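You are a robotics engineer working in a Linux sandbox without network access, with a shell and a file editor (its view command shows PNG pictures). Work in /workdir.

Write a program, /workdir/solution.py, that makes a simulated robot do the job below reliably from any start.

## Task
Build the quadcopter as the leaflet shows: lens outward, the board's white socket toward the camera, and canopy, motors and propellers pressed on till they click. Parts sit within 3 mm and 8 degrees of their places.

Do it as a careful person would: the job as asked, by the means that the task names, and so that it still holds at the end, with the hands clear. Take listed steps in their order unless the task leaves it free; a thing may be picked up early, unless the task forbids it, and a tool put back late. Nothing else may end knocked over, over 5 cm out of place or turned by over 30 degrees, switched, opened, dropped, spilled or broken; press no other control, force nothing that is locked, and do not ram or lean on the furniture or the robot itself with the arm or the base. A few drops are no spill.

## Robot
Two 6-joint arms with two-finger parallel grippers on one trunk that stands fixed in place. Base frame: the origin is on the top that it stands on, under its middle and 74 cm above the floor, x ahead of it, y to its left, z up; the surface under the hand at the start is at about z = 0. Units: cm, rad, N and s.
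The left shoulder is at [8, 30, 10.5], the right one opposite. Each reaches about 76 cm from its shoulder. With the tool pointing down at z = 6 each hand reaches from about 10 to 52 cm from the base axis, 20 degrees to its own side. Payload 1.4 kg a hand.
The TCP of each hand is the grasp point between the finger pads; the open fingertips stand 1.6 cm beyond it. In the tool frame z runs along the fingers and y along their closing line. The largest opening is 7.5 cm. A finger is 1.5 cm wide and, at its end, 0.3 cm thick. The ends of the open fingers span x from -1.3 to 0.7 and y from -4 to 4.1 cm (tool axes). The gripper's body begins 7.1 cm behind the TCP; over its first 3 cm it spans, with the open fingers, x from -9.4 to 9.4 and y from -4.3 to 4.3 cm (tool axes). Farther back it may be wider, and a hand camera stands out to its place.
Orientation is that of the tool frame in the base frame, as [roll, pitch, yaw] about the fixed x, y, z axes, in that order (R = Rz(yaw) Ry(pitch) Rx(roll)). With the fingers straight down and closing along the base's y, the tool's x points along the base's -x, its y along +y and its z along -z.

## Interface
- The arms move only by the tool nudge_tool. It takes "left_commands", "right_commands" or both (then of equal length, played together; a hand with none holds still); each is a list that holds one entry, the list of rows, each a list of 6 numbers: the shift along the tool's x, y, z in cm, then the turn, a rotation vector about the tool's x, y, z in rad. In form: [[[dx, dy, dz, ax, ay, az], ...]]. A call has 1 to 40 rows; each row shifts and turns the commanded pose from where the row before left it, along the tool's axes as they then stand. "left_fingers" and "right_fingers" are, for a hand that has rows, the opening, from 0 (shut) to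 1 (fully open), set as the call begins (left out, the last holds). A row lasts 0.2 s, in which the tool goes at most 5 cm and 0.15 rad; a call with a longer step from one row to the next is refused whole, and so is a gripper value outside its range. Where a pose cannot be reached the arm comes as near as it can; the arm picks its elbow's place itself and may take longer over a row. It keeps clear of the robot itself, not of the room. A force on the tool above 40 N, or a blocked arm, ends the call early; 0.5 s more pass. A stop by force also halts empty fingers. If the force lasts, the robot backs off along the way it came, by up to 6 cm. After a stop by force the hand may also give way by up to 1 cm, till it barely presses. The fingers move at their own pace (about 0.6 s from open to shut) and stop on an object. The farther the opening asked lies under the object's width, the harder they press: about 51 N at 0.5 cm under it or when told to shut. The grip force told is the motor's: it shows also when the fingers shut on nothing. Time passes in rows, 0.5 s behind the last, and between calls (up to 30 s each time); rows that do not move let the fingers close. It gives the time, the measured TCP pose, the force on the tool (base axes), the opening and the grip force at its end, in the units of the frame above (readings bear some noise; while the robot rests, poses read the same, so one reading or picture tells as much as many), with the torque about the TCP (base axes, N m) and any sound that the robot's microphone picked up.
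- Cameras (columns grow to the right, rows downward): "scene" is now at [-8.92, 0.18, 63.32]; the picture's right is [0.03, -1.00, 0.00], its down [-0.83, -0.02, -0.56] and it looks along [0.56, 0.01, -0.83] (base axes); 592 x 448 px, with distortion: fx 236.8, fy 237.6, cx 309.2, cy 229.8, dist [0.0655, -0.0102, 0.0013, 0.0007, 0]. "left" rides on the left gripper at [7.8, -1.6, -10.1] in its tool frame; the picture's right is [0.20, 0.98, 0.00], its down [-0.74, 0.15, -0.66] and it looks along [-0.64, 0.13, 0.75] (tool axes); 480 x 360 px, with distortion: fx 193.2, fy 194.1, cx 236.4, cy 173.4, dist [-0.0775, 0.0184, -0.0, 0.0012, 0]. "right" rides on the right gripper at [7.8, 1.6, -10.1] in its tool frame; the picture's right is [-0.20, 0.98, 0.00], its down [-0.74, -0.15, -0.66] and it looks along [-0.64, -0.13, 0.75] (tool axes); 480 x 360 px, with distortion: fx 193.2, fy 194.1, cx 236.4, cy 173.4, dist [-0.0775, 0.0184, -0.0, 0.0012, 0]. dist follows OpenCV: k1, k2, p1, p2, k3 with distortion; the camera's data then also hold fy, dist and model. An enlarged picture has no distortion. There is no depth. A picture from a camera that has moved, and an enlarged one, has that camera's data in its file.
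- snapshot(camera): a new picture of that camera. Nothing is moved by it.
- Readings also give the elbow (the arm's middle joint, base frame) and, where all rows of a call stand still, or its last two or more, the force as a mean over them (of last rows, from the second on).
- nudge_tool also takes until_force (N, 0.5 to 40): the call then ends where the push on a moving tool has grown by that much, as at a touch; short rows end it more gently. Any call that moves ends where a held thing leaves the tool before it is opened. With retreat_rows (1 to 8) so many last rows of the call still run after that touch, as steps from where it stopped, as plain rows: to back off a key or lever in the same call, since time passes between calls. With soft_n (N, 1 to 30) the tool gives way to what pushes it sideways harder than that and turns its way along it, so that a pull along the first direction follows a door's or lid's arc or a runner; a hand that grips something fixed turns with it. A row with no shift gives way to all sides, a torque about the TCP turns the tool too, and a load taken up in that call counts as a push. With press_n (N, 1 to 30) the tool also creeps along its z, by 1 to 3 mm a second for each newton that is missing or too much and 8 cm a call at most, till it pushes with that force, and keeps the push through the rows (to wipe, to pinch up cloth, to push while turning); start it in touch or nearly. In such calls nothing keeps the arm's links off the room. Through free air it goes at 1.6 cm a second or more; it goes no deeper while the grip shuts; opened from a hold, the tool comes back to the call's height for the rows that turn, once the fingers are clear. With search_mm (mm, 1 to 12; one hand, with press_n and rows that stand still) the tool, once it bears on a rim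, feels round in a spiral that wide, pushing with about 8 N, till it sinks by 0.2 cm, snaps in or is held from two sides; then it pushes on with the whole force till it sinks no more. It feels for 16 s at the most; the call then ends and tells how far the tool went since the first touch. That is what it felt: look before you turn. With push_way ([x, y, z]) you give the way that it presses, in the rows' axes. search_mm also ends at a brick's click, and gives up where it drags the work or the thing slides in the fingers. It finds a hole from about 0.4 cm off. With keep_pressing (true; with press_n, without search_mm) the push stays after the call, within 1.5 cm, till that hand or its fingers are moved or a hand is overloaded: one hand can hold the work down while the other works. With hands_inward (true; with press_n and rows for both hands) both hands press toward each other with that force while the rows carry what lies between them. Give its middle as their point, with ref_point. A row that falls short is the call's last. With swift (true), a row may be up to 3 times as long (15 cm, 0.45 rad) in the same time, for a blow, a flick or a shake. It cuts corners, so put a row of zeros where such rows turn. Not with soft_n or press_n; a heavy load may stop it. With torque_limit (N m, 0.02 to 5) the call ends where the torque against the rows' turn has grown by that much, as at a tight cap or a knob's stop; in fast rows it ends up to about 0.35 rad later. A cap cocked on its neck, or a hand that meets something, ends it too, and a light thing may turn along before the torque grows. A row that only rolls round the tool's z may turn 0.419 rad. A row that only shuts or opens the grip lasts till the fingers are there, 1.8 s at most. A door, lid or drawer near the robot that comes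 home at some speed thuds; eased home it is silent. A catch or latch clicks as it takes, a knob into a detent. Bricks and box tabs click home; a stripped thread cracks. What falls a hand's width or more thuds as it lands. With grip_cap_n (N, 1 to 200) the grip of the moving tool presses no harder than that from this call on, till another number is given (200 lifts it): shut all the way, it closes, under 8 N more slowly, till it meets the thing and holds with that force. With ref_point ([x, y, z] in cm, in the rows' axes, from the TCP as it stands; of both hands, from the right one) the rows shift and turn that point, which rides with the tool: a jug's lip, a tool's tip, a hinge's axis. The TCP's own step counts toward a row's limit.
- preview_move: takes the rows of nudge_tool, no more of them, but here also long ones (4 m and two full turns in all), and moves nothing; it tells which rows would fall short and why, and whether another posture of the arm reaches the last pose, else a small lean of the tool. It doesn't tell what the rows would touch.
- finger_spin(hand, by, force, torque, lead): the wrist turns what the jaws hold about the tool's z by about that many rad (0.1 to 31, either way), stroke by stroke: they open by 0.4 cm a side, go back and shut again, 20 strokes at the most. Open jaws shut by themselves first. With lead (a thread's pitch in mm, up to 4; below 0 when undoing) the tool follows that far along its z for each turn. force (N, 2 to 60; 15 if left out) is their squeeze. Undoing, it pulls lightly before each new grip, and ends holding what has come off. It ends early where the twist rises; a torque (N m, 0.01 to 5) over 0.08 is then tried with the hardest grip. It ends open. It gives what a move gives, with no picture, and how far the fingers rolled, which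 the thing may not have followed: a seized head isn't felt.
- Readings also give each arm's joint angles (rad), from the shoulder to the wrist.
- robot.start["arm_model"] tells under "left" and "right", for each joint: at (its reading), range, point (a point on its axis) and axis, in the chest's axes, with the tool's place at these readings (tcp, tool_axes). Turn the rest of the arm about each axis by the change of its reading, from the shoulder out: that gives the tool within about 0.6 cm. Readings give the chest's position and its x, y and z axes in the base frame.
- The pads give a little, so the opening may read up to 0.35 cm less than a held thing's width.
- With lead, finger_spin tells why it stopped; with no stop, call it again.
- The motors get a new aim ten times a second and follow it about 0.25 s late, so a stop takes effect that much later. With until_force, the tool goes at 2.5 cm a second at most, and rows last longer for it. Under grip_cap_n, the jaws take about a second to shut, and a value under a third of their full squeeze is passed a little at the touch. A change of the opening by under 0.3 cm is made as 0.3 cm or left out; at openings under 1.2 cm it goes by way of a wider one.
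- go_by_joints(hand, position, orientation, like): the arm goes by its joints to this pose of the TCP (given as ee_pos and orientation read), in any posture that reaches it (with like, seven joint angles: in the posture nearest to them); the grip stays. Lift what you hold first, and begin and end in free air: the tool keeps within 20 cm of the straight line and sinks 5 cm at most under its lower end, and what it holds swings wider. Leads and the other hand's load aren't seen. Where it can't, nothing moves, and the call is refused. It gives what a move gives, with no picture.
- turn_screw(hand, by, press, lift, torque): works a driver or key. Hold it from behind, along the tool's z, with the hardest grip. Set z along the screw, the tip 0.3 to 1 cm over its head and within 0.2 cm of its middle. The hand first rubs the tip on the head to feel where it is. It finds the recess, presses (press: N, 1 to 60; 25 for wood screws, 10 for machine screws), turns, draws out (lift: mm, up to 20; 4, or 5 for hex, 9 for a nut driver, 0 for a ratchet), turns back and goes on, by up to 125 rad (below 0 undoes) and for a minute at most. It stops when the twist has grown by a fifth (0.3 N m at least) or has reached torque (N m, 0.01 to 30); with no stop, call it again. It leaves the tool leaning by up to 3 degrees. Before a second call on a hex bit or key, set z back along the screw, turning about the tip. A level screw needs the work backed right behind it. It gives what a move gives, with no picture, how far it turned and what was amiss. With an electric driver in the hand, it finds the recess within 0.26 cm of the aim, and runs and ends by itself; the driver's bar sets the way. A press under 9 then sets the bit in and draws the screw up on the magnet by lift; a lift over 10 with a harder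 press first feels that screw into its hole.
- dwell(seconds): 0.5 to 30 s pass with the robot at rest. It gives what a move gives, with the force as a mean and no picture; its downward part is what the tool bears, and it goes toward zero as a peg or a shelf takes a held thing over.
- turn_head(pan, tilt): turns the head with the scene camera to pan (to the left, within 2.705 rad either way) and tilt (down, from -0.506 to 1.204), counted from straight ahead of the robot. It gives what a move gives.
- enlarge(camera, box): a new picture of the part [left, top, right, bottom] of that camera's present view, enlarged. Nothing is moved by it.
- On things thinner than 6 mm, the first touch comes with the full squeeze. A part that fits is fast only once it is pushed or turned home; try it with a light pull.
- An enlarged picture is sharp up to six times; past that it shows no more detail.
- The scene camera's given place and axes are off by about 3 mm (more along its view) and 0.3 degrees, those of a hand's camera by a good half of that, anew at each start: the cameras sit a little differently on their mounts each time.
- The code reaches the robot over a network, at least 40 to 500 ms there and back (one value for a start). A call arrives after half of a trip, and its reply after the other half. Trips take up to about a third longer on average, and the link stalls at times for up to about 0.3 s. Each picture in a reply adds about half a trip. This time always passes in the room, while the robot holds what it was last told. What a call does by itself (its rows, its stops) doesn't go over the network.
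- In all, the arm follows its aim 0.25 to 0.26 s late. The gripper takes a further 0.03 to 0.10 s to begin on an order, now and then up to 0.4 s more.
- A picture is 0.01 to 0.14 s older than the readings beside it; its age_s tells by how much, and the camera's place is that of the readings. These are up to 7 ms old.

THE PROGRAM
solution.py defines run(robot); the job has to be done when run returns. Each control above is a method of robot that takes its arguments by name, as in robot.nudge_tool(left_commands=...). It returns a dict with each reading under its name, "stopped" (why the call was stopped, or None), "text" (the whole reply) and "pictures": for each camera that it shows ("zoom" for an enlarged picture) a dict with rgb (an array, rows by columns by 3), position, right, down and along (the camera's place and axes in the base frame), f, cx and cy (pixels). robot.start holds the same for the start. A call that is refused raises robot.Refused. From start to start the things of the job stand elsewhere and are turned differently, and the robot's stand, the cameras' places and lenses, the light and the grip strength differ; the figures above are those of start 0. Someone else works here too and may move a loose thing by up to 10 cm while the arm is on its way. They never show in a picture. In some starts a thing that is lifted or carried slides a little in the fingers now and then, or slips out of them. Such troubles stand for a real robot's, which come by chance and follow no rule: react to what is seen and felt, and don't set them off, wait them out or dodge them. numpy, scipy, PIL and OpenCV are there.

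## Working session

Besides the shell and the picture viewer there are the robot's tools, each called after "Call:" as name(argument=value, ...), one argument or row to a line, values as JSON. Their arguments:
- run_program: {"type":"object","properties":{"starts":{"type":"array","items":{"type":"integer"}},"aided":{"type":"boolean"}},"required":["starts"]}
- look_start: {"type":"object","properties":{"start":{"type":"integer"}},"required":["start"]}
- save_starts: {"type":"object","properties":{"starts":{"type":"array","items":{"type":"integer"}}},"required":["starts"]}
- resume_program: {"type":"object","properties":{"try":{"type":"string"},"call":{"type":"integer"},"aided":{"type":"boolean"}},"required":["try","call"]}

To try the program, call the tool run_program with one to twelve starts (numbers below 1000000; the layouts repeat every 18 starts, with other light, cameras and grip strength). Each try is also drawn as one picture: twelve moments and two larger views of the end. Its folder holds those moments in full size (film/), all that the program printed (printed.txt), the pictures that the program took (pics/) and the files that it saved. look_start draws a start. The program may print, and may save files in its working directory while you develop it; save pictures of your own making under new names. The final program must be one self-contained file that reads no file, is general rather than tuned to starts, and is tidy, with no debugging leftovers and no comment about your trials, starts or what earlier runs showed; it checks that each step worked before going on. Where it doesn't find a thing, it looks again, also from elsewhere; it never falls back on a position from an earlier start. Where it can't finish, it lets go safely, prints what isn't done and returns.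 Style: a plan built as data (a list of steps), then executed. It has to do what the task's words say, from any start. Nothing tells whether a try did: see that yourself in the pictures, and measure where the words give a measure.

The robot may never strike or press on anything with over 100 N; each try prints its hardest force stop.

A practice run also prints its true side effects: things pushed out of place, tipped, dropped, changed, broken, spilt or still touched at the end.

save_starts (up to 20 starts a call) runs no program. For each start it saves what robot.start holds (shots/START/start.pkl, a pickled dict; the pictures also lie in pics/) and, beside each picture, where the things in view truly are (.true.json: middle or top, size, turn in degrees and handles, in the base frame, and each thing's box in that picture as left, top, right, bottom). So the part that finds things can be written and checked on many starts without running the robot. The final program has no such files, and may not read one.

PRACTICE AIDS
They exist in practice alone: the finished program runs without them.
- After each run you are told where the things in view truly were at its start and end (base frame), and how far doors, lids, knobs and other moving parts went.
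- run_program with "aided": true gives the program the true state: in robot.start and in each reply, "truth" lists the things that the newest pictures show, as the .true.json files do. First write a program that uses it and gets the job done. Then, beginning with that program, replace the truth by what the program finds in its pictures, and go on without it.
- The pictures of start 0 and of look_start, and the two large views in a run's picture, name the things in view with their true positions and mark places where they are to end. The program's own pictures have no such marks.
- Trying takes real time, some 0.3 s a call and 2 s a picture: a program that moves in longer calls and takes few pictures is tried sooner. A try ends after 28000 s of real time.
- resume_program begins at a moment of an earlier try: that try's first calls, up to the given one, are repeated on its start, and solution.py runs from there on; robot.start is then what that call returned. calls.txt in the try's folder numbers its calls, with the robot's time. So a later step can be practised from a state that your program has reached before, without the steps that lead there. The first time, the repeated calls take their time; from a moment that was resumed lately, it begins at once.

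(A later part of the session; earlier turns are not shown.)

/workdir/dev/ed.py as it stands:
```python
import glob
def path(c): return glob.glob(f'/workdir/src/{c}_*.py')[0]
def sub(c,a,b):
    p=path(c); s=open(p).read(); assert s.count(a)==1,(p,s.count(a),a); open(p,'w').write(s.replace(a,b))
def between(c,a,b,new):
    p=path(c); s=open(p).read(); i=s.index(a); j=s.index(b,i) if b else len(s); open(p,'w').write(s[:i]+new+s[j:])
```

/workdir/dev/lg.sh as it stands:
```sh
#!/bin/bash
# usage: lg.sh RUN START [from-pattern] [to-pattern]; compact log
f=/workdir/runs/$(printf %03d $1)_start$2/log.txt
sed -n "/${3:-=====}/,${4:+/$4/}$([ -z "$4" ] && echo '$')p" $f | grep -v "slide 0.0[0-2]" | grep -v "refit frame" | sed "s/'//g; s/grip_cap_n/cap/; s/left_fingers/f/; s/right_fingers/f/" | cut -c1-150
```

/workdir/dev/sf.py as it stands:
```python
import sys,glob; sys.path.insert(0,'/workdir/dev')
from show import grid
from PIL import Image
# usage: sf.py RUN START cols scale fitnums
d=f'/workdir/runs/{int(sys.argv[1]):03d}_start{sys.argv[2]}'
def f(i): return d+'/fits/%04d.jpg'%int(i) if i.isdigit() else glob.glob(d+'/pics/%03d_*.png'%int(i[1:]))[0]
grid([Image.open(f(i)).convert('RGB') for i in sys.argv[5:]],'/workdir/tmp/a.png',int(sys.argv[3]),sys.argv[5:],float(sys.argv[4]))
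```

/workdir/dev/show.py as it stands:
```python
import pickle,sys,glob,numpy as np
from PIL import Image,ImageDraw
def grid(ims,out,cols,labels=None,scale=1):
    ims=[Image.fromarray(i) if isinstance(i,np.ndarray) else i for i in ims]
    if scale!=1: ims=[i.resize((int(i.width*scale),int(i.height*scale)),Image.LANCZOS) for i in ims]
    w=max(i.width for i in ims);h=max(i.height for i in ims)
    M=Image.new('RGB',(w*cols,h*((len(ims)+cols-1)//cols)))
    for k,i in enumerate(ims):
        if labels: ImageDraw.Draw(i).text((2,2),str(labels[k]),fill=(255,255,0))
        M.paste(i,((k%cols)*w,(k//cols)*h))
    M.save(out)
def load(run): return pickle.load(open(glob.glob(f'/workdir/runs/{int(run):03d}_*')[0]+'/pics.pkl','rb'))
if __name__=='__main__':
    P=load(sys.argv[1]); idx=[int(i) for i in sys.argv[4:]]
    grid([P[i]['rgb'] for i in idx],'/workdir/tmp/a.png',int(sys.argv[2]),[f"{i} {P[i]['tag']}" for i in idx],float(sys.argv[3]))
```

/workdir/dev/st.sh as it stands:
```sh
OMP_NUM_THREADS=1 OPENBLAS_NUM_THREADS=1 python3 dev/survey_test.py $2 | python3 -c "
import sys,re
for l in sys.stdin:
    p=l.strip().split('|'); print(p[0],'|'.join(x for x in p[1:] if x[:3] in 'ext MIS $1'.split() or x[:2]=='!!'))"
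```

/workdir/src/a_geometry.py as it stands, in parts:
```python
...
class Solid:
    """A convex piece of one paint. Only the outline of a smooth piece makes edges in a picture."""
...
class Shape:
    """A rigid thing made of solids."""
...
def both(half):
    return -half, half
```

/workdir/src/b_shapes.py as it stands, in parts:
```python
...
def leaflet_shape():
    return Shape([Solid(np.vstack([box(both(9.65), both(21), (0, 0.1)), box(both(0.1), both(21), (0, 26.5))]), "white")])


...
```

```bash
cd /workdir; cat > tmp/e8.py <<'EOF'
import sys; sys.path.insert(0,'/workdir/dev')
from ed import *
between('b','def leaflet_shape','def robot_shape','''def leaflet_shape():
    strips = [(y, y + 7) for y in range(-21, 21, 7)]
    return Shape([Solid(np.vstack([box(both(9.65), ys, (0, 0.1)), box(both(0.1), ys, (0, 26.5))]), "white") for ys in strips])


''')
EOF
python3 tmp/e8.py; bash dev/st.sh | cut -c1-70 | head -8
```

```text
18 9s leaf [0.2 0.4 0.3] !!ora 0.5 16 s0.86 m0.07
19 7s leaf [-0.2 -0.4  0.3] 
20 9s leaf [ 0.4 -0.1 -0.7] 
21 8s leaf [ 0.2 -0.2  0.4] 
22 9s leaf [ 1.   0.2 -0. ] 
23 10s leaf [ 0.8 -0.4  0.2] 
24 11s leaf [ 0.5 -0.6  0.5] 
25 9s leaf [ 0.9 -0.2 -0.2] 
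```

Call:
run_program(
  starts=[58,63,69,65],
)

```text
start 58: the program ran to its end; ended at 1358 s after 955 calls; force stops 2, the hardest at 49 N; side effects: none; picture: runs/026_start58/film.png
truly, at the start (base frame, cm): quadcopter frame middle [18.0, -9.3, 2.0], turned 98.0 degrees; flight battery middle [40.2, 20.0, 0.8], turned -148.0 degrees; flight board middle [37.7, 8.6, 1.9], turned -61.0 degrees; flight camera middle [28.3, 4.4, 1.2], turned -114.0 degrees; quadcopter motor middle [11.0, 2.6, 0.9], turned -41.0 degrees; quadcopter motor middle [45.1, 10.7, 0.9], turned -150.0 degrees; quadcopter motor middle [21.8, 5.9, 0.9], turned 174.0 degrees; quadcopter motor middle [35.3, -0.2, 0.9], turned 175.0 degrees; blue propeller middle [44.5, -15.4, 0.6], turned 122.0 degrees; orange propeller middle [31.9, -13.0, 0.6], turned -85.0 degrees; blue propeller middle [49.8, -43.1, 0.6], turned -14.0 degrees; white canopy middle [40.7, -29.2, 1.3], turned -64.0 degrees; propeller board middle [23.1, -34.1, 0.8], turned -64.0 degrees; board rest middle [37.7, 8.6, 0.7], turned -61.0 degrees; quadcopter leaflet middle [60.9, -10.0, 13.3], turned -90.0 degrees; scrap tray middle [18.8, 56.5, 1.1], turned -90.0 degrees
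truly, at the end (base frame, cm): 
rear left propeller: the right arm was stopped: stopped in row 1 (right hand): the force on the tool passed its limit at 49 N (the readings are from after the stop); the commanded pose is now the measured one
rear left propeller: the orange is not where it was
rear left propeller: the orange does not go in
rear left propeller: the orange does not click
rear left propeller: the orange does not go in as it is held
rear left propeller: the orange does not click
rear left propeller: the orange does not click
rear left propeller: the orange does not click
Not done: rear left propeller; rear right propeller; check the whole, hands clear
calls 955 clock 1358.1 wall 2707 cpu 80

start 63: the program ran to its end; ended at 946 s after 709 calls; force stops 0; side effects: none; picture: runs/026_start63/film.png
truly, at the start (base frame, cm): quadcopter frame middle [17.1, 1.7, 2.0], turned -93.0 degrees; flight battery middle [30.1, 33.4, 0.8], turned 117.0 degrees; flight board middle [35.1, 16.6, 1.9], turned -60.0 degrees; flight camera middle [40.3, 24.8, 1.2], turned 50.0 degrees; quadcopter motor middle [30.1, 2.3, 0.9], turned -177.0 degrees; quadcopter motor middle [17.5, 12.8, 0.9], turned -59.0 degrees; quadcopter motor middle [30.3, -4.0, 0.9], turned -124.0 degrees; quadcopter motor middle [5.8, 10.4, 0.9], turned -67.0 degrees; orange propeller middle [38.3, -28.0, 0.6], turned 141.0 degrees; blue propeller middle [-0.5, -19.6, 0.6], turned -135.0 degrees; orange propeller middle [12.7, -21.7, 0.6], turned 91.0 degrees; blue propeller middle [24.4, -27.1, 1.5], turned 161.0 degrees; white canopy middle [35.4, -12.8, 1.3], turned -88.0 degrees; board rest middle [35.1, 16.6, 0.7], turned -60.0 degrees; propeller board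 middle [25.3, -25.6, 0.8], turned -88.0 degrees; quadcopter leaflet middle [50.9, 0.0, 13.3], turned -90.0 degrees
truly, at the end (base frame, cm): quadcopter frame middle [17.0, 1.8, 2.0], turned -94.0 degrees; flight battery middle [17.0, 1.7, 2.4], turned 86.0 degrees; flight board middle [17.0, 1.8, 4.1], turned -94.0 degrees; flight camera middle [11.8, 2.1, 2.8], turned -94.0 degrees; quadcopter motor middle [22.8, -4.8, 3.1], turned -3.0 degrees; quadcopter motor middle [10.4, -4.0, 3.1], turned 80.0 degrees; quadcopter motor middle [23.6, 7.6, 3.1], turned 165.0 degrees; quadcopter motor middle [11.2, 8.4, 3.1], turned 168.0 degrees; orange propeller middle [11.2, 8.4, 4.4], turned -94.0 degrees; blue propeller middle [10.4, -4.0, 4.4], turned -94.0 degrees; orange propeller middle [12.7, -21.7, 0.6], turned 91.0 degrees; blue propeller middle [24.4, -27.1, 1.5], turned 161.0 degrees; white canopy middle [17.0, 1.8, 4.5], turned -3.0 degrees; propeller board middle [25.3, -25.6, 0.8], turned -88.0 degrees; board rest middle [35.1, 16.6, 0.7], turned -60.0 degrees
rear left motor: the right arm was stopped: stopped in row 3 (right hand): the held thing left the tool; the commanded pose is now the measured one
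rear left motor: the left arm was stopped: stopped in row 9 (left hand): the held thing left the tool; the commanded pose is now the measured one
rear left motor: the right arm was stopped: stopped in row 14 (right hand): the held thing left the tool; the commanded pose is now the measured one
rear left propeller: the right arm fell short
rear left propeller: the right arm fell short
rear left propeller: the right arm fell short
rear left propeller: the right arm fell short
rear left propeller: the right arm fell short
rear left propeller: the right arm fell short
rear left propeller: the right arm fell short
rear left propeller: the right arm fell short
Not done: rear left propeller; rear right propeller; check the whole, hands clear
calls 709 clock 945.4 wall 1687 cpu 81

start 69: the program ran to its end; ended at 144 s after 145 calls; force stops 0; side effects: none; picture: runs/026_start69/film.png
truly, at the start (base frame, cm): quadcopter frame middle [38.7, 7.7, 2.0], turned 81.0 degrees; flight battery middle [36.9, 35.3, 0.8], turned 96.0 degrees; flight board middle [39.7, 25.6, 1.9], turned -116.0 degrees; flight camera middle [22.2, 1.0, 1.2], turned -150.0 degrees; quadcopter motor middle [47.9, 37.2, 0.9], turned 30.0 degrees; quadcopter motor middle [14.8, 29.5, 0.9], turned 35.0 degrees; quadcopter motor middle [27.6, 11.8, 0.9], turned 98.0 degrees; quadcopter motor middle [12.9, 12.3, 0.9], turned -164.0 degrees; orange propeller middle [21.1, 16.0, 0.6], turned 104.0 degrees; blue propeller middle [26.3, -9.6, 0.6], turned 0.0 degrees; orange propeller middle [22.1, -30.2, 0.6], turned -6.0 degrees; blue propeller middle [15.5, 5.3, 0.6], turned 0.0 degrees; white canopy middle [51.7, -19.3, 1.3], turned 131.0 degrees; board rest middle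 [39.7, 25.6, 0.7], turned -116.0 degrees; propeller board middle [34.8, -14.5, 0.8], turned -90.0 degrees; quadcopter leaflet middle [60.3, 11.1, 13.3], turned -89.0 degrees
truly, at the end (base frame, cm): quadcopter frame middle [38.7, 7.7, 2.0], turned 81.0 degrees; flight battery middle [36.9, 35.3, 0.8], turned 96.0 degrees; flight board middle [39.7, 25.6, 1.9], turned -116.0 degrees; flight camera middle [22.2, 1.0, 1.2], turned -150.0 degrees; quadcopter motor middle [47.9, 37.2, 0.9], turned 30.0 degrees; quadcopter motor middle [14.8, 29.5, 0.9], turned 35.0 degrees; quadcopter motor middle [27.6, 11.8, 0.9], turned 98.0 degrees; quadcopter motor middle [12.9, 12.3, 0.9], turned -164.0 degrees; orange propeller middle [21.1, 16.0, 0.6], turned 104.0 degrees; blue propeller middle [26.3, -9.6, 0.6], turned 0.0 degrees; orange propeller middle [22.1, -30.2, 0.6], turned -6.0 degrees; blue propeller middle [15.5, 5.3, 0.6], turned 0.0 degrees; white canopy middle [51.7, -19.3, 1.3], turned 131.0 degrees; board rest middle [39.7, 25.6, 0.7], turned -116.0 degrees; propeller board middle [34.8, -14.5, 0.8], turned -90.0 degrees
calibrate the right arm: the right arm fell short
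calibrate the right arm: the right arm fell short
calibrate the right arm: the right arm fell short
calibrate the right arm: the right arm fell short
calibrate the right arm: the right arm fell short
calibrate the right arm: the right arm fell short
calibrate the right arm: the right arm fell short
calibrate the right arm: the right arm fell short
Not done: calibrate the right arm; look for hidden parts; battery into its tray; board onto the posts, socket to the nose; canopy over the board; camera into its pocket, lens outward; front right motor; front left motor; rear left motor; rear right motor; front right propeller; front left propeller; rear left propeller; rear right propeller; check the whole, hands clear
calls 145 clock 144.1 wall 248 cpu 60

start 65: the program ran to its end; ended at 915 s after 677 calls; force stops 0; side effects: none; picture: runs/026_start65/film.png
truly, at the start (base frame, cm): quadcopter frame middle [16.7, 2.6, 2.0], turned 81.0 degrees; flight battery middle [27.6, 20.5, 0.8], turned 106.0 degrees; flight board middle [39.2, 24.1, 1.9], turned -99.0 degrees; flight camera middle [17.4, 15.6, 1.2], turned -130.0 degrees; quadcopter motor middle [24.9, 31.3, 0.9], turned 29.0 degrees; quadcopter motor middle [12.0, 16.6, 0.9], turned -60.0 degrees; quadcopter motor middle [41.9, 15.0, 0.9], turned 63.0 degrees; orange propeller middle [19.8, -11.8, 0.6], turned -112.0 degrees; blue propeller middle [43.4, -27.9, 0.6], turned 95.0 degrees; orange propeller middle [36.7, 2.6, 0.6], turned 142.0 degrees; blue propeller middle [24.1, -37.4, 0.6], turned 12.0 degrees; white canopy middle [12.4, -16.0, 1.3], turned -86.0 degrees; board rest middle [39.2, 24.1, 0.7], turned -99.0 degrees; propeller board middle [29.8, -19.5, 0.8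], turned -90.0 degrees; quadcopter leaflet middle [55.9, 5.0, 13.3], turned -90.0 degrees
truly, at the end (base frame, cm): quadcopter frame middle [16.9, 2.4, 2.0], turned 82.0 degrees; flight battery middle [17.0, 2.4, 2.4], turned 81.0 degrees; flight board middle [17.0, 2.5, 4.1], turned 82.0 degrees; flight camera middle [22.1, 1.7, 2.8], turned 82.0 degrees; quadcopter motor middle [11.7, 9.5, 3.1], turned 111.0 degrees; quadcopter motor middle [22.2, -4.6, 3.1], turned 97.0 degrees; quadcopter motor middle [9.9, -2.8, 3.1], turned -37.0 degrees; quadcopter motor middle [24.0, 7.7, 3.1], turned -51.0 degrees; orange propeller middle [22.2, -4.6, 4.4], turned -98.0 degrees; blue propeller middle [24.0, 7.7, 4.4], turned 81.0 degrees; orange propeller middle [11.7, 9.5, 4.4], turned -99.0 degrees; blue propeller middle [9.9, -2.8, 4.4], turned 82.0 degrees; white canopy middle [16.9, 2.4, 4.5], turned 81.0 degrees; propeller board middle [29.8, -19.5, 0.8], turned -90.0 degrees; board rest middle [39.2, 24.1, 0.7], turned -99.0 degrees
board onto the posts, socket to the nose: the left arm was stopped: stopped in row 14 (left hand): the held thing left the tool; the commanded pose is now the measured one
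front left propeller: the right arm was stopped: stopped in row 19 (right hand): the held thing left the tool; the commanded pose is now the measured one
rear left propeller: the orange slipped out of the fingers
The quadcopter is built.
calls 677 clock 906.4 wall 1762 cpu 66
```

```bash
cd /workdir; dev/lg.sh 26 69 "calibrate the right" | grep -v "^guess" | head -12 | cut -c1-200; grep -a "out of reach" runs/026_start69/log.txt | head -2 | cut -c100-330; echo; dev/lg.sh 26 63 "rear left propeller" | grep -v "^guess" | head -24;  grep -a "out of reach" runs/026_start63/log.txt | cut -c1-50,120-330
```

```text
===== calibrate the right arm step 2 call 25 wall 46
preview right hand would fall short: row 7, 9, 12 (row 7: joint 4 at its end (1 is at the shoulder); short by 3.5 cm and 0.105 rad; no clear posture r
preview right hand would fall short: row 6, 7, 8, 9, 10 (row 6: joint 4 at its end (1 is at the shoulder); short by 2.1 cm and 0.07 rad; no clear post
preview right hand would fall short: row 5, 6, 7, 8, 9, 11 (row 5: joint 4 at its end (1 is at the shoulder); short by 2.0 cm and 0.105 rad; no clear 
preview right hand would fall short: row 11, 12 (row 11: joint 4 at its end (1 is at the shoulder); short by 1.6 cm and 0.0 rad; no clear posture reac
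preview right hand would fall short: row 13, 14 (row 13: joint 4 at its end (1 is at the shoulder); short by 1.9 cm and 0.0 rad; no clear posture reac
31 t32 R15 {f: 1.0} -> [29.29 -3.50 14.72] F-0 0 1 w7.50 g0  {right hand out of reach, approached as far as the arm can: row 13 (row 13: joint 4 at it
Trouble the right arm fell short 
33 t35 R10  -> [25.67 -30.07 32.62] F0 1 0 w7.50 g0  
  #7 survey res(39.7,25.1,0.6) fra(38.8,7.0,2.0) pla(35.3,-15.5,0.8) bat(36.6,34.8,0.8) boa(39.6,25.0,1.8) can(52.1,-20.4,1.2) mot(47.7,36.7,0.9L) mot
preview right hand would fall short: row 7, 9, 11 (row 7: joint 4 at its end (1 is at the shoulder); short by 2.3 cm and 0.07 rad; no clear posture re
preview right hand would fall short: row 6, 7, 8, 9, 10 (row 6: joint 4 at its end (1 is at the shoulder); short by 1.1 cm and 0.052 rad; no clear pos
h, approached as far as the arm can': 'row 13 (row 13: joint 4 at its end (1 is at the shoulder); short by 2.0 cm and 0.0 rad)'}
ach, approached as far as the arm can': 'row 13 (row 13: joint 4 at its end (1 is at the shoulder); short by 1.6 cm and 0.0 rad)'}

===== rear left propeller step 14 call 587 wall 1500
MOVE right False 1.04 0.68 10.86
588 t818 R2 {cap: 200, f: 0.41} -> [9.87 -4.34 10.15] F-0 -0 -1 w3.05 g0  
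preview right hand would fall short: row 6, 7, 8, 9 (row 6: the arm would meet the robots body; short by 1.2 cm and 0.0 rad; no clear posture reaches 
preview right hand would fall short: row 7, 8, 9, 10 (row 7: the arm would meet the robots body; short by 1.0 cm and 0.0 rad; no clear posture reaches
preview right hand would fall short: row 10, 11, 12, 13 (row 10: the arm would meet the robots body; short by 1.0 cm and 0.0 rad; no clear posture rea
MOVE right False 19.03 17.36 16.08
592 t821 R2 {cap: 200, f: 0.41} -> [9.87 -4.33 10.16] F0 -0 -1 w3.05 g0  
preview right hand would fall short: row 7, 8, 9, 10 (row 7: the arm would meet the robots body; short by 1.0 cm and 0.0 rad; no clear posture reaches
preview right hand would fall short: row 9, 10, 11, 12 (row 9: the arm would meet the robots body; short by 1.2 cm and 0.017 rad; no clear posture rea
preview right hand would fall short: row 15, 16, 17, 18 (row 15: the arm would meet the robots body; short by 1.1 cm and 0.017 rad; no clear posture r
MOVE right False 22.97 24.64 19.98
596 t824 R2 {cap: 200, f: 0.41} -> [9.87 -4.32 10.17] F-0 -0 -0 w3.05 g0  
preview right hand would fall short: row 24, 25, 26, 27 (row 24: the arm would meet the robots body; short by 2.7 cm and 0.0 rad; no clear posture rea
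preview right hand would fall short: row 26, 27, 28, 29 (row 26: the arm would meet the robots body; short by 2.7 cm and 0.0 rad; no clear posture rea
preview right hand would fall short: row 27 (row 27: the arm would meet the robots body; short by 1.9 cm and 0.0 rad; no clear posture reaches the las
MOVE right True 30.72 30.00 23.45
600 t826 R2 {cap: 200, f: 0.41} -> [9.87 -4.31 10.18] F0 0 -0 w3.05 g0  
preview right hand would fall short: row 8 (row 8: the arm would meet the robots body; short by 0.6 cm and 0.017 rad; another posture of the arm reach
preview right hand would fall short: row 11 (row 11: the arm would meet the robots body; short by 0.6 cm and 0.017 rad; another posture of the arm rea
preview right hand would fall short: row 16 (row 16: the arm would meet the robots body; short by 0.5 cm and 0.017 rad; another posture of the arm rea
preview right hand would fall short: row 13 (row 13: the arm would meet the robots body; short by 2.5 cm and 0.017 rad; no clear posture reaches the l
preview right hand would fall short: row 19 (row 19: the arm would meet the robots body; short by 2.8 cm and 0.035 rad; no clear posture reaches the l
preview right hand would fall short: row 14 (row 14: the arm would meet the robots body; short by 2.7 cm and 0.017 rad; no clear posture reaches the l
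609 t834 R18 {'right_fingers': 1.0} -> [11.31 -22.ar as the arm can': "row 18 (row 18: the arm would meet the robot's body; short by 2.7 cm and 0.035 rad)"}
623 t850 R13 {'right_fingers': 1.0} -> [12.15 -22.far as the arm can': "row 13 (row 13: the arm would meet the robot's body; short by 3.4 cm and 0.035 rad)"}
637 t865 R13 {'right_fingers': 1.0} -> [12.22 -22.far as the arm can': "row 13 (row 13: the arm would meet the robot's body; short by 3.5 cm and 0.035 rad)"}
651 t880 R13 {'right_fingers': 1.0} -> [12.00 -22.ar as the arm can': "row 13 (row 13: the arm would meet the robot's body; short by 3.3 cm and 0.017 rad)"}
665 t896 R13 {'right_fingers': 1.0} -> [12.09 -22.ar as the arm can': "row 13 (row 13: the arm would meet the robot's body; short by 3.2 cm and 0.017 rad)"}
679 t911 R13 {'right_fingers': 1.0} -> [11.86 -22.far as the arm can': "row 13 (row 13: the arm would meet the robot's body; short by 3.1 cm and 0.017 rad)"}
693 t926 R13 {'right_fingers': 1.0} -> [12.02 -22.ar as the arm can': "row 13 (row 13: the arm would meet the robot's body; short by 3.2 cm and 0.017 rad)"}
707 t942 R13 {'right_fingers': 1.0} -> [11.78 -22.ar as the arm can': "row 13 (row 13: the arm would meet the robot's body; short by 3.3 cm and 0.017 rad)"}
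```

```bash
cd /workdir; dev/lg.sh 26 58 "rear left propeller" | grep -v "^guess" | head -64
```

```text
===== rear left propeller step 14 call 492 wall 1369
MOVE right True 2.15 60.21 18.32
493 t730 R2 {cap: 200, f: 0.36} -> [24.35 -4.57 10.04] F0 -1 0 w2.69 g0  
497 t735 R15  -> [21.45 -47.25 6.25] F0 -1 -0 w2.69 g0  
  #207 recognise orange m0.72 n0 [2.02 0.77 -0.71] [7.22 -3.28 1.94]
room 0.54 2.32
room 0.54 1.85
499 t738 R3  -> [23.62 -46.81 2.60] F0 1 0 w2.69 g0  
  #208 touch orange m0.75 n345 [-0.00 0.03 -0.06] [-0.18 0.25 -0.27]
miss [0.05 0.12 -1.04] [0.53 0.44 -0.15]
501 t740 R1  -> [23.66 -46.69 2.21] F2 -2 23 w2.69 g0  
  #209 touch orange m0.74 n340 [-0.01 0.12 -0.07] [0.26 0.61 0.16]
miss [0.02 0.10 -0.69] [0.14 0.42 -0.09]
503 t742 R1  -> [23.46 -46.43 1.87] F2 -5 33 w2.69 g0  
  #210 touch orange m0.74 n316 [-0.29 0.28 -0.18] [0.63 2.11 -0.01]
miss [-0.01 0.10 -0.52] [0.64 1.69 -0.19]
505 t744 R1  -> [23.59 -46.70 2.32] F2 -1 17 w2.69 g0 stopped in row 1 (right hand): the force on the tool passed its limit at 49 N (the readings are 
Trouble the right arm was stopped: stopped in row 1 (right hand): the force on the tool passed its limit at 49 N (the readings are from after the stop
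506 t745 R2 {cap: 200, f: 0.47} -> [23.54 -46.78 2.24] F1 -2 14 w3.47 g0  {stops so far: 1, the hardest at 49 N}
507 t747 R3  -> [23.46 -46.64 5.67] F1 0 1 w3.50 g0  {stops so far: 1, the hardest at 49 N}
509 t750 R9  -> [25.54 -29.85 33.18] F0 -1 -1 w3.50 g0  {stops so far: 1, the hardest at 49 N}
  #211 survey res(37.8,8.8,0.6) fra(18.2,-9.1,2.0) pla(23.1,-33.5,0.7) ora(23.0,-47.7,0.8L) blu(49.7,-42.8,0.6)
MOVE right True 13.02 60.92 20.12
522 t763 R2 {cap: 200, f: 0.36} -> [25.43 -29.88 33.18] F0 -1 -1 w2.69 g0  {stops so far: 1, the hardest at 49 N}
526 t767 R8  -> [21.11 -46.85 5.94] F0 0 2 w2.69 g0  {stops so far: 1, the hardest at 49 N}
  #212 recognise orange m0.67 n0 [2.13 0.80 -0.59] [7.82 -3.27 1.94]
room 0.71 1.25
room 0.71 1.03
528 t770 R3  -> [23.72 -46.48 2.24] F-1 1 1 w2.69 g0  {stops so far: 1, the hardest at 49 N}
  #213 touch orange m0.76 n316 [0.00 -0.03 -0.07] [-0.00 -0.28 -0.17]
miss [-0.09 -0.10 -0.87] [-0.11 -0.45 -0.26]
530 t772 R1  -> [23.59 -46.56 1.48] F1 -0 3 w2.69 g0  {stops so far: 1, the hardest at 49 N}
  #214 touch orange m0.76 n314 [-0.06 -0.03 0.00] [0.32 0.44 -0.02]
miss [-0.00 -0.04 -0.11] [0.11 0.47 -0.01]
532 t775 R5 {cap: 35, f: 0.0} -> [23.65 -46.70 1.41] F-2 2 4 w1.06 g28  {stops so far: 1, the hardest at 49 N}
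533 t777 R3  -> [23.67 -46.65 5.30] F0 -1 -0 w1.06 g28  {stops so far: 1, the hardest at 49 N}
  #215 load orange m0.73 n204 [0.05 -0.12 0.08] [3.83 1.98 0.29]
grip [0.02 -0.10 -0.04 -0.06 0.05 0.02]
536 t784 R20  -> [36.82 -31.34 4.90] F-0 0 1 w1.06 g29  {stops so far: 1, the hardest at 49 N}
  #216 load orange m0.74 n192 [0.01 0.01 -0.01] [-1.16 0.43 -4.14]
slide 0.08
538 t787 R3 {until_force: 12} -> [36.60 -31.54 0.69] F0 1 1 w1.06 g28  {stops so far: 1, the hardest at 49 N}
539 t790 R8 {press_n: 2} -> [36.82 -31.47 -0.30] F0 0 -0 w1.06 g28  {stops so far: 1, the hardest at 49 N}
landed [0.06 -0.04 -0.92 -0.01 -0.01 -0.00]
540 t791 R2 {cap: 200, f: 0.25} -> [37.04 -31.53 -0.00] F0 1 3 w1.85 g0  {stops so far: 1, the hardest at 49 N}
541 t794 R7  -> [34.75 -30.62 0.54] F1 -0 -2 w1.88 g0  {stops so far: 1, the hardest at 49 N}
542 t795 R3  -> [34.60 -30.65 4.49] F0 -1 -1 w1.88 g0  {stops so far: 1, the hardest at 49 N}
  #217 recognise orange m0.00 n0 [0.00 0.00 0.00] [0.00 0.00 0.00]
Trouble the orange is not where it was 
544 t798 R2 {cap: 200, f: 0.36} -> [34.62 -30.68 4.48] F1 0 0 w2.66 g0  {stops so far: 1, the hardest at 49 N}
545 t800 R7  -> [32.54 -29.91 5.68] F0 -0 0 w2.66 g0  {stops so far: 1, the hardest at 49 N}
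546 t802 R3  -> [32.51 -29.88 9.65] F-1 0 -1 w2.66 g0  {stops so far: 1, the hardest at 49 N}
548 t806 R11  -> [25.72 -30.18 32.89] F-1 -0 -1 w2.66 g0  {stops so far: 1, the hardest at 49 N}
  #218 survey res(37.8,8.8,0.6) fra(18.2,-9.1,2.0) pla(23.1,-33.5,0.7) ora(36.8,-32.0,0.6) blu(49.7,-42.8,0.6)
MOVE right False 1.66 0.01 4.02
561 t818 R2 {cap: 200, f: 0.41} -> [25.56 -30.12 32.90] F0 1 0 w3.08 g0  {stops so far: 1, the hardest at 49 N}
565 t824 R16  -> [35.69 -33.24 5.97] F0 1 0 w3.08 g0  {stops so far: 1, the hardest at 49 N}
  #219 recognise orange m0.91 n0 [1.44 1.03 -0.11] [2.62 -8.47 178.74]
room 0.48 1.45
room 0.48 1.37
567 t827 R3  -> [37.39 -32.51 2.75] F-2 0 0 w3.08 g0  {stops so far: 1, the hardest at 49 N}
  #220 touch orange m0.82 n326 [0.06 0.11 -0.25] [-2.15 -1.40 -0.19]
miss [0.15 0.27 -1.10] [-2.02 -1.42 -0.02]
569 t828 R1  -> [37.73 -32.24 1.63] F0 -0 -2 w3.08 g0  {stops so far: 1, the hardest at 49 N}
```

```bash
cd /workdir; sed -n '/^569 t828/,/Trouble/p' runs/026_start58/log.txt | grep -a "ENTER\|load orange\|grip" | cut -c1-120 | head -12; python3 dev/sf.py 26 58 3 0.68 207 209 216 217 219 224
```

```text
571 t832 R5 {'grip_cap_n': 35, 'right_fingers': 0.0} -> [37.78 -32.22 1.62] F0 0 2 w1.40 g31  {'stops so far': '1, the h
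  #222 load orange m0.86 n254 [-0.02 -0.04 -0.03] [0.06 0.12 -0.10]
grip [-0.21 -0.01 0.10 -0.00 -0.01 -0.00]
  #223 load orange m0.84 n250 [0.00 0.01 -0.02] [0.06 -0.04 0.05]
  #226 load orange m0.84 n210 [-0.04 0.06 0.22] [3.72 0.19 0.54]
  #227 load orange m0.82 n250 [-0.01 0.00 0.01] [-0.14 0.08 0.08]
  #229 load orange m0.85 n213 [-0.01 0.00 0.03] [0.15 0.11 0.16]
  #231 load orange m0.86 n216 [-0.01 -0.01 0.02] [-0.24 0.03 0.06]
ENTER orange 0.58
  #233 load orange m0.87 n212 [-0.01 -0.01 0.02] [-0.27 0.03 0.05]
ENTER orange 0.57
  #235 load orange m0.87 n216 [-0.01 -0.01 0.01] [-0.27 0.07 0.08]
```

View /workdir/tmp/a.png

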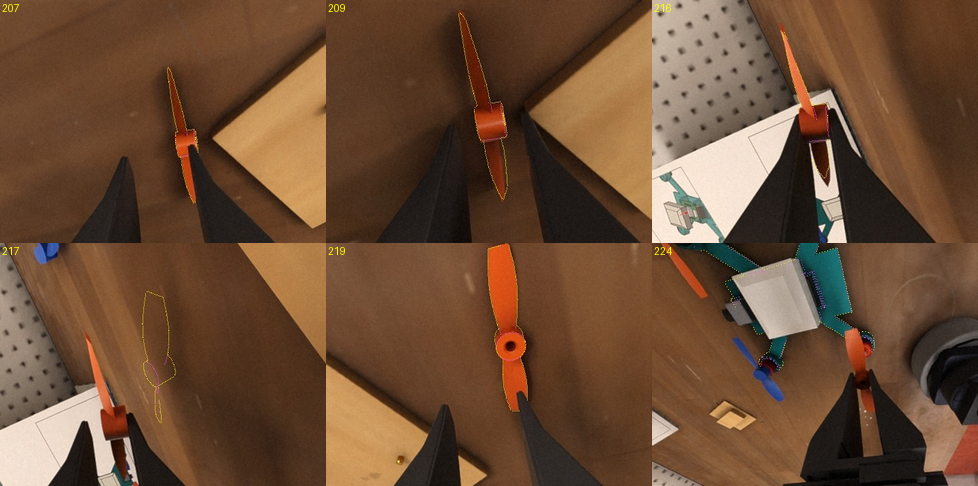

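```bash
cd /workdir; wc -l src/*.py; cat src/a_geometry.py src/b_shapes.py
```

```text
  180 src/a_geometry.py
  121 src/b_shapes.py
  217 src/c_fitting.py
  227 src/d_arms.py
  320 src/e_planning.py
  196 src/f_survey.py
  233 src/g_bench.py
  276 src/h_hands.py
  114 src/i_job.py
 1884 total
import itertools
from collections import Counter, namedtuple
from contextlib import suppress
from functools import lru_cache, partial

import cv2
import numpy as np
from scipy.spatial import ConvexHull
from scipy.spatial.distance import cdist
from scipy.spatial.transform import Rotation

# ---------------------------------------------------------------- poses (cm, rad)

PI = np.pi
UP = np.array([0.0, 0.0, 1.0])


def rot_x(a):
    c, s = np.cos(a), np.sin(a)
    return np.array([[1, 0, 0], [0, c, -s], [0, s, c]])


def rot_y(a):
    c, s = np.cos(a), np.sin(a)
    return np.array([[c, 0, s], [0, 1, 0], [-s, 0, c]])


def rot_z(a):
    c, s = np.cos(a), np.sin(a)
    return np.array([[c, -s, 0], [s, c, 0], [0, 0, 1]])


def rot(vector):
    return cv2.Rodrigues(np.asarray(vector, float))[0]


def rotvec(matrix):
    return Rotation.from_matrix(matrix).as_rotvec()


def pose(place=(0, 0, 0), turn=None):
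    result = np.eye(4)
    result[:3, 3] = place
    if turn is not None:
        result[:3, :3] = turn
    return result


def inv(t):
    return pose(-t[:3, :3].T @ t[:3, 3], t[:3, :3].T)


def apply(t, points):
    return np.asarray(points, float) @ t[:3, :3].T + t[:3, 3]


def norm(vector):
    return float(np.linalg.norm(vector))


def unit(vectors):
    return vectors / np.maximum(np.linalg.norm(vectors, axis=-1, keepdims=True), 1e-9)


def wrap(angle, period=2 * PI):
    return (angle + period / 2) % period - period / 2


def raised(t, height):
    return pose((0, 0, height)) @ t


def stepped(t, step):
    """Shifts a pose by step[:3] and turns it about its own origin by step[3:], both in the outer axes."""
    return pose(t[:3, 3] + step[:3], rot(step[3:]) @ t[:3, :3])


def step_between(a, b):
    return np.r_[b[:3, 3] - a[:3, 3], rotvec(b[:3, :3] @ a[:3, :3].T)]


def turn_onto(a, b):
    """The least rotation that takes direction a to direction b."""
    axis = np.cross(a, b)
    if norm(axis) < 1e-9:
        return np.eye(3) if np.dot(a, b) > 0 else rot(PI * unit(np.cross(a, np.roll(a, 1) + 0.1)))
    return rot(unit(axis) * np.arctan2(norm(axis), np.dot(a, b)))


def yaw_of(t):
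    return float(np.arctan2(t[1, 0], t[0, 0]))


def tilt_of(t):
    return float(np.arccos(np.clip(t[2, 2], -1, 1)))


# ---------------------------------------------------------------- shapes

class Solid:
    """A convex piece of one paint. Only the outline of a smooth piece makes edges in a picture."""

    def __init__(self, points, paint, smooth=False, faint=False):
        points = np.asarray(points, float)
        hull = ConvexHull(points)
        self.paint, self.faint = paint, faint
        self.corners = points[hull.vertices]
        self.planes = hull.equations[np.unique(hull.equations.round(4) + 0.0, axis=0, return_index=True)[1]]
        ends, faces = [], []
        for i, (triangle, neighbours) in enumerate(zip(hull.simplices, hull.neighbors)):
            for k, j in enumerate(neighbours):
                if j > i and hull.equations[i, :3] @ hull.equations[j, :3] < 0.9999:
                    ends.append(points[np.delete(triangle, k)])
                    faces.append(hull.equations[[i, j], :3])
        self.ends, self.faces = np.array(ends), np.array(faces)
        self.sharp = ((self.faces[:, 0] * self.faces[:, 1]).sum(1) < 0.9) & (not smooth)


class Shape:
    """A rigid thing made of solids."""

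    def __init__(self, solids):
        self.solids = solids
        self.paints = np.array([s.paint for s in solids])
        self.faint = np.array([s.faint for s in solids])
        self.corners = np.vstack([s.corners for s in solids])
        self.outer = self.corners[ConvexHull(self.corners).vertices]
        self.middle = (self.corners.min(0) + self.corners.max(0)) / 2
        self.radius = float(np.linalg.norm(self.corners - self.middle, axis=1).max())
        self.balls = np.array([[*s.corners.mean(0), np.linalg.norm(s.corners - s.corners.mean(0), axis=1).max()]
                               for s in solids])
        self.ends = np.vstack([s.ends for s in solids])
        self.faces = np.vstack([s.faces for s in solids])
        self.sharp = np.concatenate([s.sharp for s in solids])
        self.owner = np.concatenate([np.full(len(s.ends), i) for i, s in enumerate(solids)])

    def cast(self, origin, rays):
        """For unit rays from one origin: the distance to the first solid hit, its index and its normal there."""
        depth, which, normal = np.full(len(rays), np.inf), np.full(len(rays), -1), np.zeros((len(rays), 3))
        offsets = self.balls[:, :3] - origin
        passes = (offsets ** 2).sum(1) - (rays @ offsets.T) ** 2 < self.balls[:, 3] ** 2
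        for i in np.flatnonzero(passes.any(0)):
            rows, planes = np.flatnonzero(passes[:, i]), self.solids[i].planes
            slope = rays[rows] @ planes[:, :3].T
            slope[np.abs(slope) < 1e-9] = 1e-9
            cross = -(planes[:, :3] @ origin + planes[:, 3]) / slope
            entries = np.where(slope < 0, cross, -np.inf)
            near, far = entries.max(1), np.where(slope > 0, cross, np.inf).min(1)
            hit = (near < far) & (near > 0) & (near < depth[rows])
            depth[rows[hit]], which[rows[hit]] = near[hit], i
            normal[rows[hit]] = planes[entries[hit].argmax(1), :3]
        return depth, which, normal

    def distance(self, points, enough):
        """How near the nearest of some points comes to the shape (negative inside it), if nearer than enough."""
        near = cdist(self.balls[:, :3], points) < self.balls[:, 3:] + enough
        for i in np.flatnonzero(near.any(1)):
            planes = self.solids[i].planes
            enough = min(enough, (planes[:, :3] @ points[near[i]].T + planes[:, 3:]).max(0).min())
        return float(enough)


def box(xs, ys, zs, rounding=0.0):
    corners = np.array(list(itertools.product(sorted(xs), sorted(ys), sorted(zs))), float)
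    if not rounding:
        return corners
    octant = unit(np.array([p for p in itertools.product(range(4), repeat=3) if sum(p) == 3], float))
    signs = np.sign(corners - corners.mean(0))
    return np.vstack([c + s * rounding * (octant - 1) for c, s in zip(corners, signs)])


def lathe(profile, x=0.0, y=0.0, sides=28):
    """Points of a body turned about an upright axis; the profile lists (radius, height)."""
    angles = np.arange(sides) * 2 * PI / sides
    ring = np.c_[np.cos(angles), np.sin(angles)] * (1 + (PI / sides) ** 2 / 3)
    return np.vstack([np.c_[ring * radius + (x, y), np.full(sides, z)] for radius, z in profile])


def both(half):
    return -half, half
# The frame's nose, with the pocket for the camera, points along its -y. Every part has z = 0 at its underside.
CORNERS = [(-1, -1), (1, -1), (1, 1), (-1, 1)]
CUP, DECK, POCKET = 6.2, 1.5, -4.7


def frame_shape():
    deck, pocket = (1.2, DECK), (DECK, 2.33)
    solids = [Solid(box(both(2.59), (-5.9, 5.59), deck), "teal")]
    for sx, sy in CORNERS:
        x, y, px, py = sx * CUP, sy * CUP, sx * 1.85, sy * 1.85
        solids += [
            Solid(lathe([(1.22, 1.15), (1.22, 2.44)], x, y), "teal"),
            Solid(lathe([(0.98, 2.43), (0.98, 2.442)], x, y), "hollow", faint=True),
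            Solid(lathe([(0.4, 0), (0.55, 1.15)], x, y, 12), "foot", smooth=True, faint=True),
            Solid(box((1.5, 7.8), both(0.692), deck) @ rot_z(np.arctan2(sy, sx)).T, "teal"),
            Solid(box((sx * 1.32, sx * 1.5), (sy * 1.11, sy * 2.99), (DECK, 2.01)), "teal"),
            Solid(box((sx * 1.56, sx * 2.49), (sy * 1.56, sy * 2.14), (DECK, 3.17)), "teal"),
            Solid(lathe([(0.277, 3.17), (0.277, 3.43)], px, py, 12), "teal"),
            Solid(lathe([(0.148, 3.43), (0.148, 3.9), (0.03, 4.05)], px, py, 12), "teal", smooth=True)]
    for s in (-1, 1):
        solids += [
            Solid(box(both(1.5), (s * 2.82, s * 2.99), (DECK, 2.01)), "teal"),
            Solid(box((s * 1.02, s * 1.2), (POCKET - 1.047, POCKET + 1.047), pocket), "teal"),
            Solid(box(both(1.2), (POCKET + s * 0.872, POCKET + s * 1.047), pocket), "teal")]
    return Shape(solids)


def battery_shape():
    shell, wrapping = box(both(1.25), both(2.755), (0.015, 1.575), 0.24), box(both(1.26), both(3), (0, 1.6), 0.31)
    solids = [Solid(np.clip(wrapping, (-9, -2.235, -9), (9, 2.235, 9)), "yellow", smooth=True)]
    for s in (-1, 1):
        solids.append(Solid(np.c_[shell[:, 0], s * np.maximum(shell[:, 1], 2.235), shell[:, 2]], "black", smooth=True))
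    return Shape(solids)


def board_shape():
    solids = [Solid(box(both(2.2), both(2.2), (0, 0.155)), "green"),
              Solid(box(both(0.89), both(0.79), (0.1, 1.145)), "grey"),
              Solid(box(both(0.8), (-2.05, -1.46), (0.155, 0.54)), "white")]
    solids += [Solid(lathe([(0.205, 0.15), (0.205, 0.157)], sx * 1.85, sy * 1.85, 16), "hollow", faint=True)
               for sx, sy in CORNERS]
    solids += [Solid(box(both(0.2), both(0.2), (0.155, 0.23)) + (x, y, 0), "black")
               for x in (-1.5, 1.5) for y in (-0.7, 0, 0.7)]
    return Shape(solids)


def canopy_shape():
    shell = np.vstack([box(both(2.5), both(2.5), (0, 1.77)), box(both(1.7), both(1.7), (1.77, 2.47))])
    return Shape([Solid(shell, "white"), Solid(box(both(2.27), both(2.27), (-0.002, 0.1)), "hollow")])


def camera_shape():
    lens = lathe([(0.607, 0.8), (0.607, 1.73), (0.545, 1.79)]) @ rot_x(PI / 2).T + (0, 0, 1.625)
    return Shape([Solid(box(both(0.954), both(0.804), (0, 2.41), 0.13), "grey", smooth=True),
                  Solid(lens, "black", smooth=True)])


def motor_shape():
    return Shape([Solid(lathe([(0.79, 0), (0.9, 0.11), (0.9, 1.11)]), "grey", smooth=True),
                  Solid(lathe([(0.9, 1.11), (0.9, 2.09), (0.79, 2.2)]), "red"),
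                  Solid(lathe([(0.655, 2.19), (0.655, 2.202)]), "copper", faint=True),
                  Solid(lathe([(0.43, 2.19), (0.43, 2.204)]), "red", faint=True),
                  Solid(lathe([(0.23, 2.2), (0.23, 2.95), (0.18, 3.01)], sides=16), "grey", smooth=True)])


def propeller_shape(paint, handed):
    stations = [(0.55, 0.45, 0.65), (1.2, 0.59, 0.58), (2.0, 0.69, 0.5), (2.8, 0.705, 0.42), (3.6, 0.615, 0.34),
                (4.4, 0.445, 0.26)]
    cuts = [box((x, x), both(chord), both(0.04))[:4] @ rot_x(handed * twist).T + (0, 0, 0.7)
            for x, chord, twist in stations]
    blades = [Solid(np.vstack(pair) @ rot_z(side).T, paint, smooth=True)
              for side in (0, PI) for pair in zip(cuts, cuts[1:])]
    return Shape([Solid(lathe([(0.75, 0), (0.75, 1.1)]), paint), Solid(lathe([(0.3, -0.002), (0.3, 0.1)], sides=16), "hollow")] + blades)


# Cuts through a finger in the tool's axes: z, the x of its two edges, its pad's and its back's distance from the jaw.
FINGER_CUTS = [(1.6, 0.45, -0.35, 0.02, 0.12), (1.45, 0.62, -0.45, 0, 0.24), (0.7, 0.7, -1.1, 0, 0.34),
               (-0.3, 0.7, -1.8, 0, 0.51), (-1.6, 0.7, -2.9, 0.06, 0.81), (-3.2, 0.7, -4.4, 0.16, 1.48),
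               (-4.6, 0.7, -6.4, 0.24, 2.09), (-6.0, 0.7, -9.4, 0.3, 2.3)]


@lru_cache(maxsize=64)
def finger_shape(width, paint="finger", cuts=len(FINGER_CUTS)):
    solids = []
    for s in (-1, 1):
        rings = [[(x, s * (width / 2 + y), z) for x, y in ((front, pad), (front, back), (rear, pad), (rear, 0.7 * back))]
                 for z, front, rear, pad, back in FINGER_CUTS[:cuts]]
        solids += [Solid(a + b, paint, smooth=True) for a, b in zip(rings, rings[1:])]
    return Shape(solids)


def rest_shape():
    return Shape([Solid(box(both(3), both(3), (0, 0.3)), "wood"), Solid(box(both(1.3), both(2.5), (0.3, 1.3)), "wood")])


def plank_shape():
    pegs = [Solid(lathe([(0.18, 0.9), (0.18, 1.5)], sx * 5.2, sy * 2.8, 8), "brass", smooth=True) for sx, sy in CORNERS]
    return Shape([Solid(box(both(11), both(5.5), (0, 0.9)), "pine")] + pegs)


def leaflet_shape():
    strips = [(y, y + 7) for y in range(-21, 21, 7)]
    return Shape([Solid(np.vstack([box(both(9.65), ys, (0, 0.1)), box(both(0.1), ys, (0, 26.5))]), "white") for ys in strips])


def robot_shape(mast_foot, mast_top, plate, shoulder_radius):
    """The mast of the scene camera and the arms' feet."""
    solids = [Solid(lathe([(5.1, 0), (5.1, plate[2])], sides=12), "robot"),
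              Solid(np.vstack([box(*mast_foot), box(mast_top, both(2.6), (44, 45))]), "robot")]
    for y in both(30):
        solids += [Solid(box(both(plate[0]), both(plate[1]), (0, plate[2])) + (6, y, 0), "robot"),
                   Solid(lathe([(4.8, 0), (shoulder_radius, 8), (shoulder_radius, 15)], 6, y, 12), "robot")]
    return Shape(solids)


ROBOT = robot_shape((both(3.6), both(3.6), (0, 6)), (-14, -6), (4.5, 10.3, 0.8), 6.5)  # what it hides of the bench
KEEP_OUT = robot_shape(((-3, 5), both(2.6), (0, 1)), (-14.5, -9), (3.7, 11.3, 6.2), 4.8)  # where it lets no hand go
SHAPES = {"frame": frame_shape(), "battery": battery_shape(), "board": board_shape(), "canopy": canopy_shape(),
          "camera": camera_shape(), "motor": motor_shape(),
          "orange": propeller_shape("orange", 1), "blue": propeller_shape("blue", -1),
          "rest": rest_shape(), "plank": plank_shape(), "leaflet": leaflet_shape()}
```

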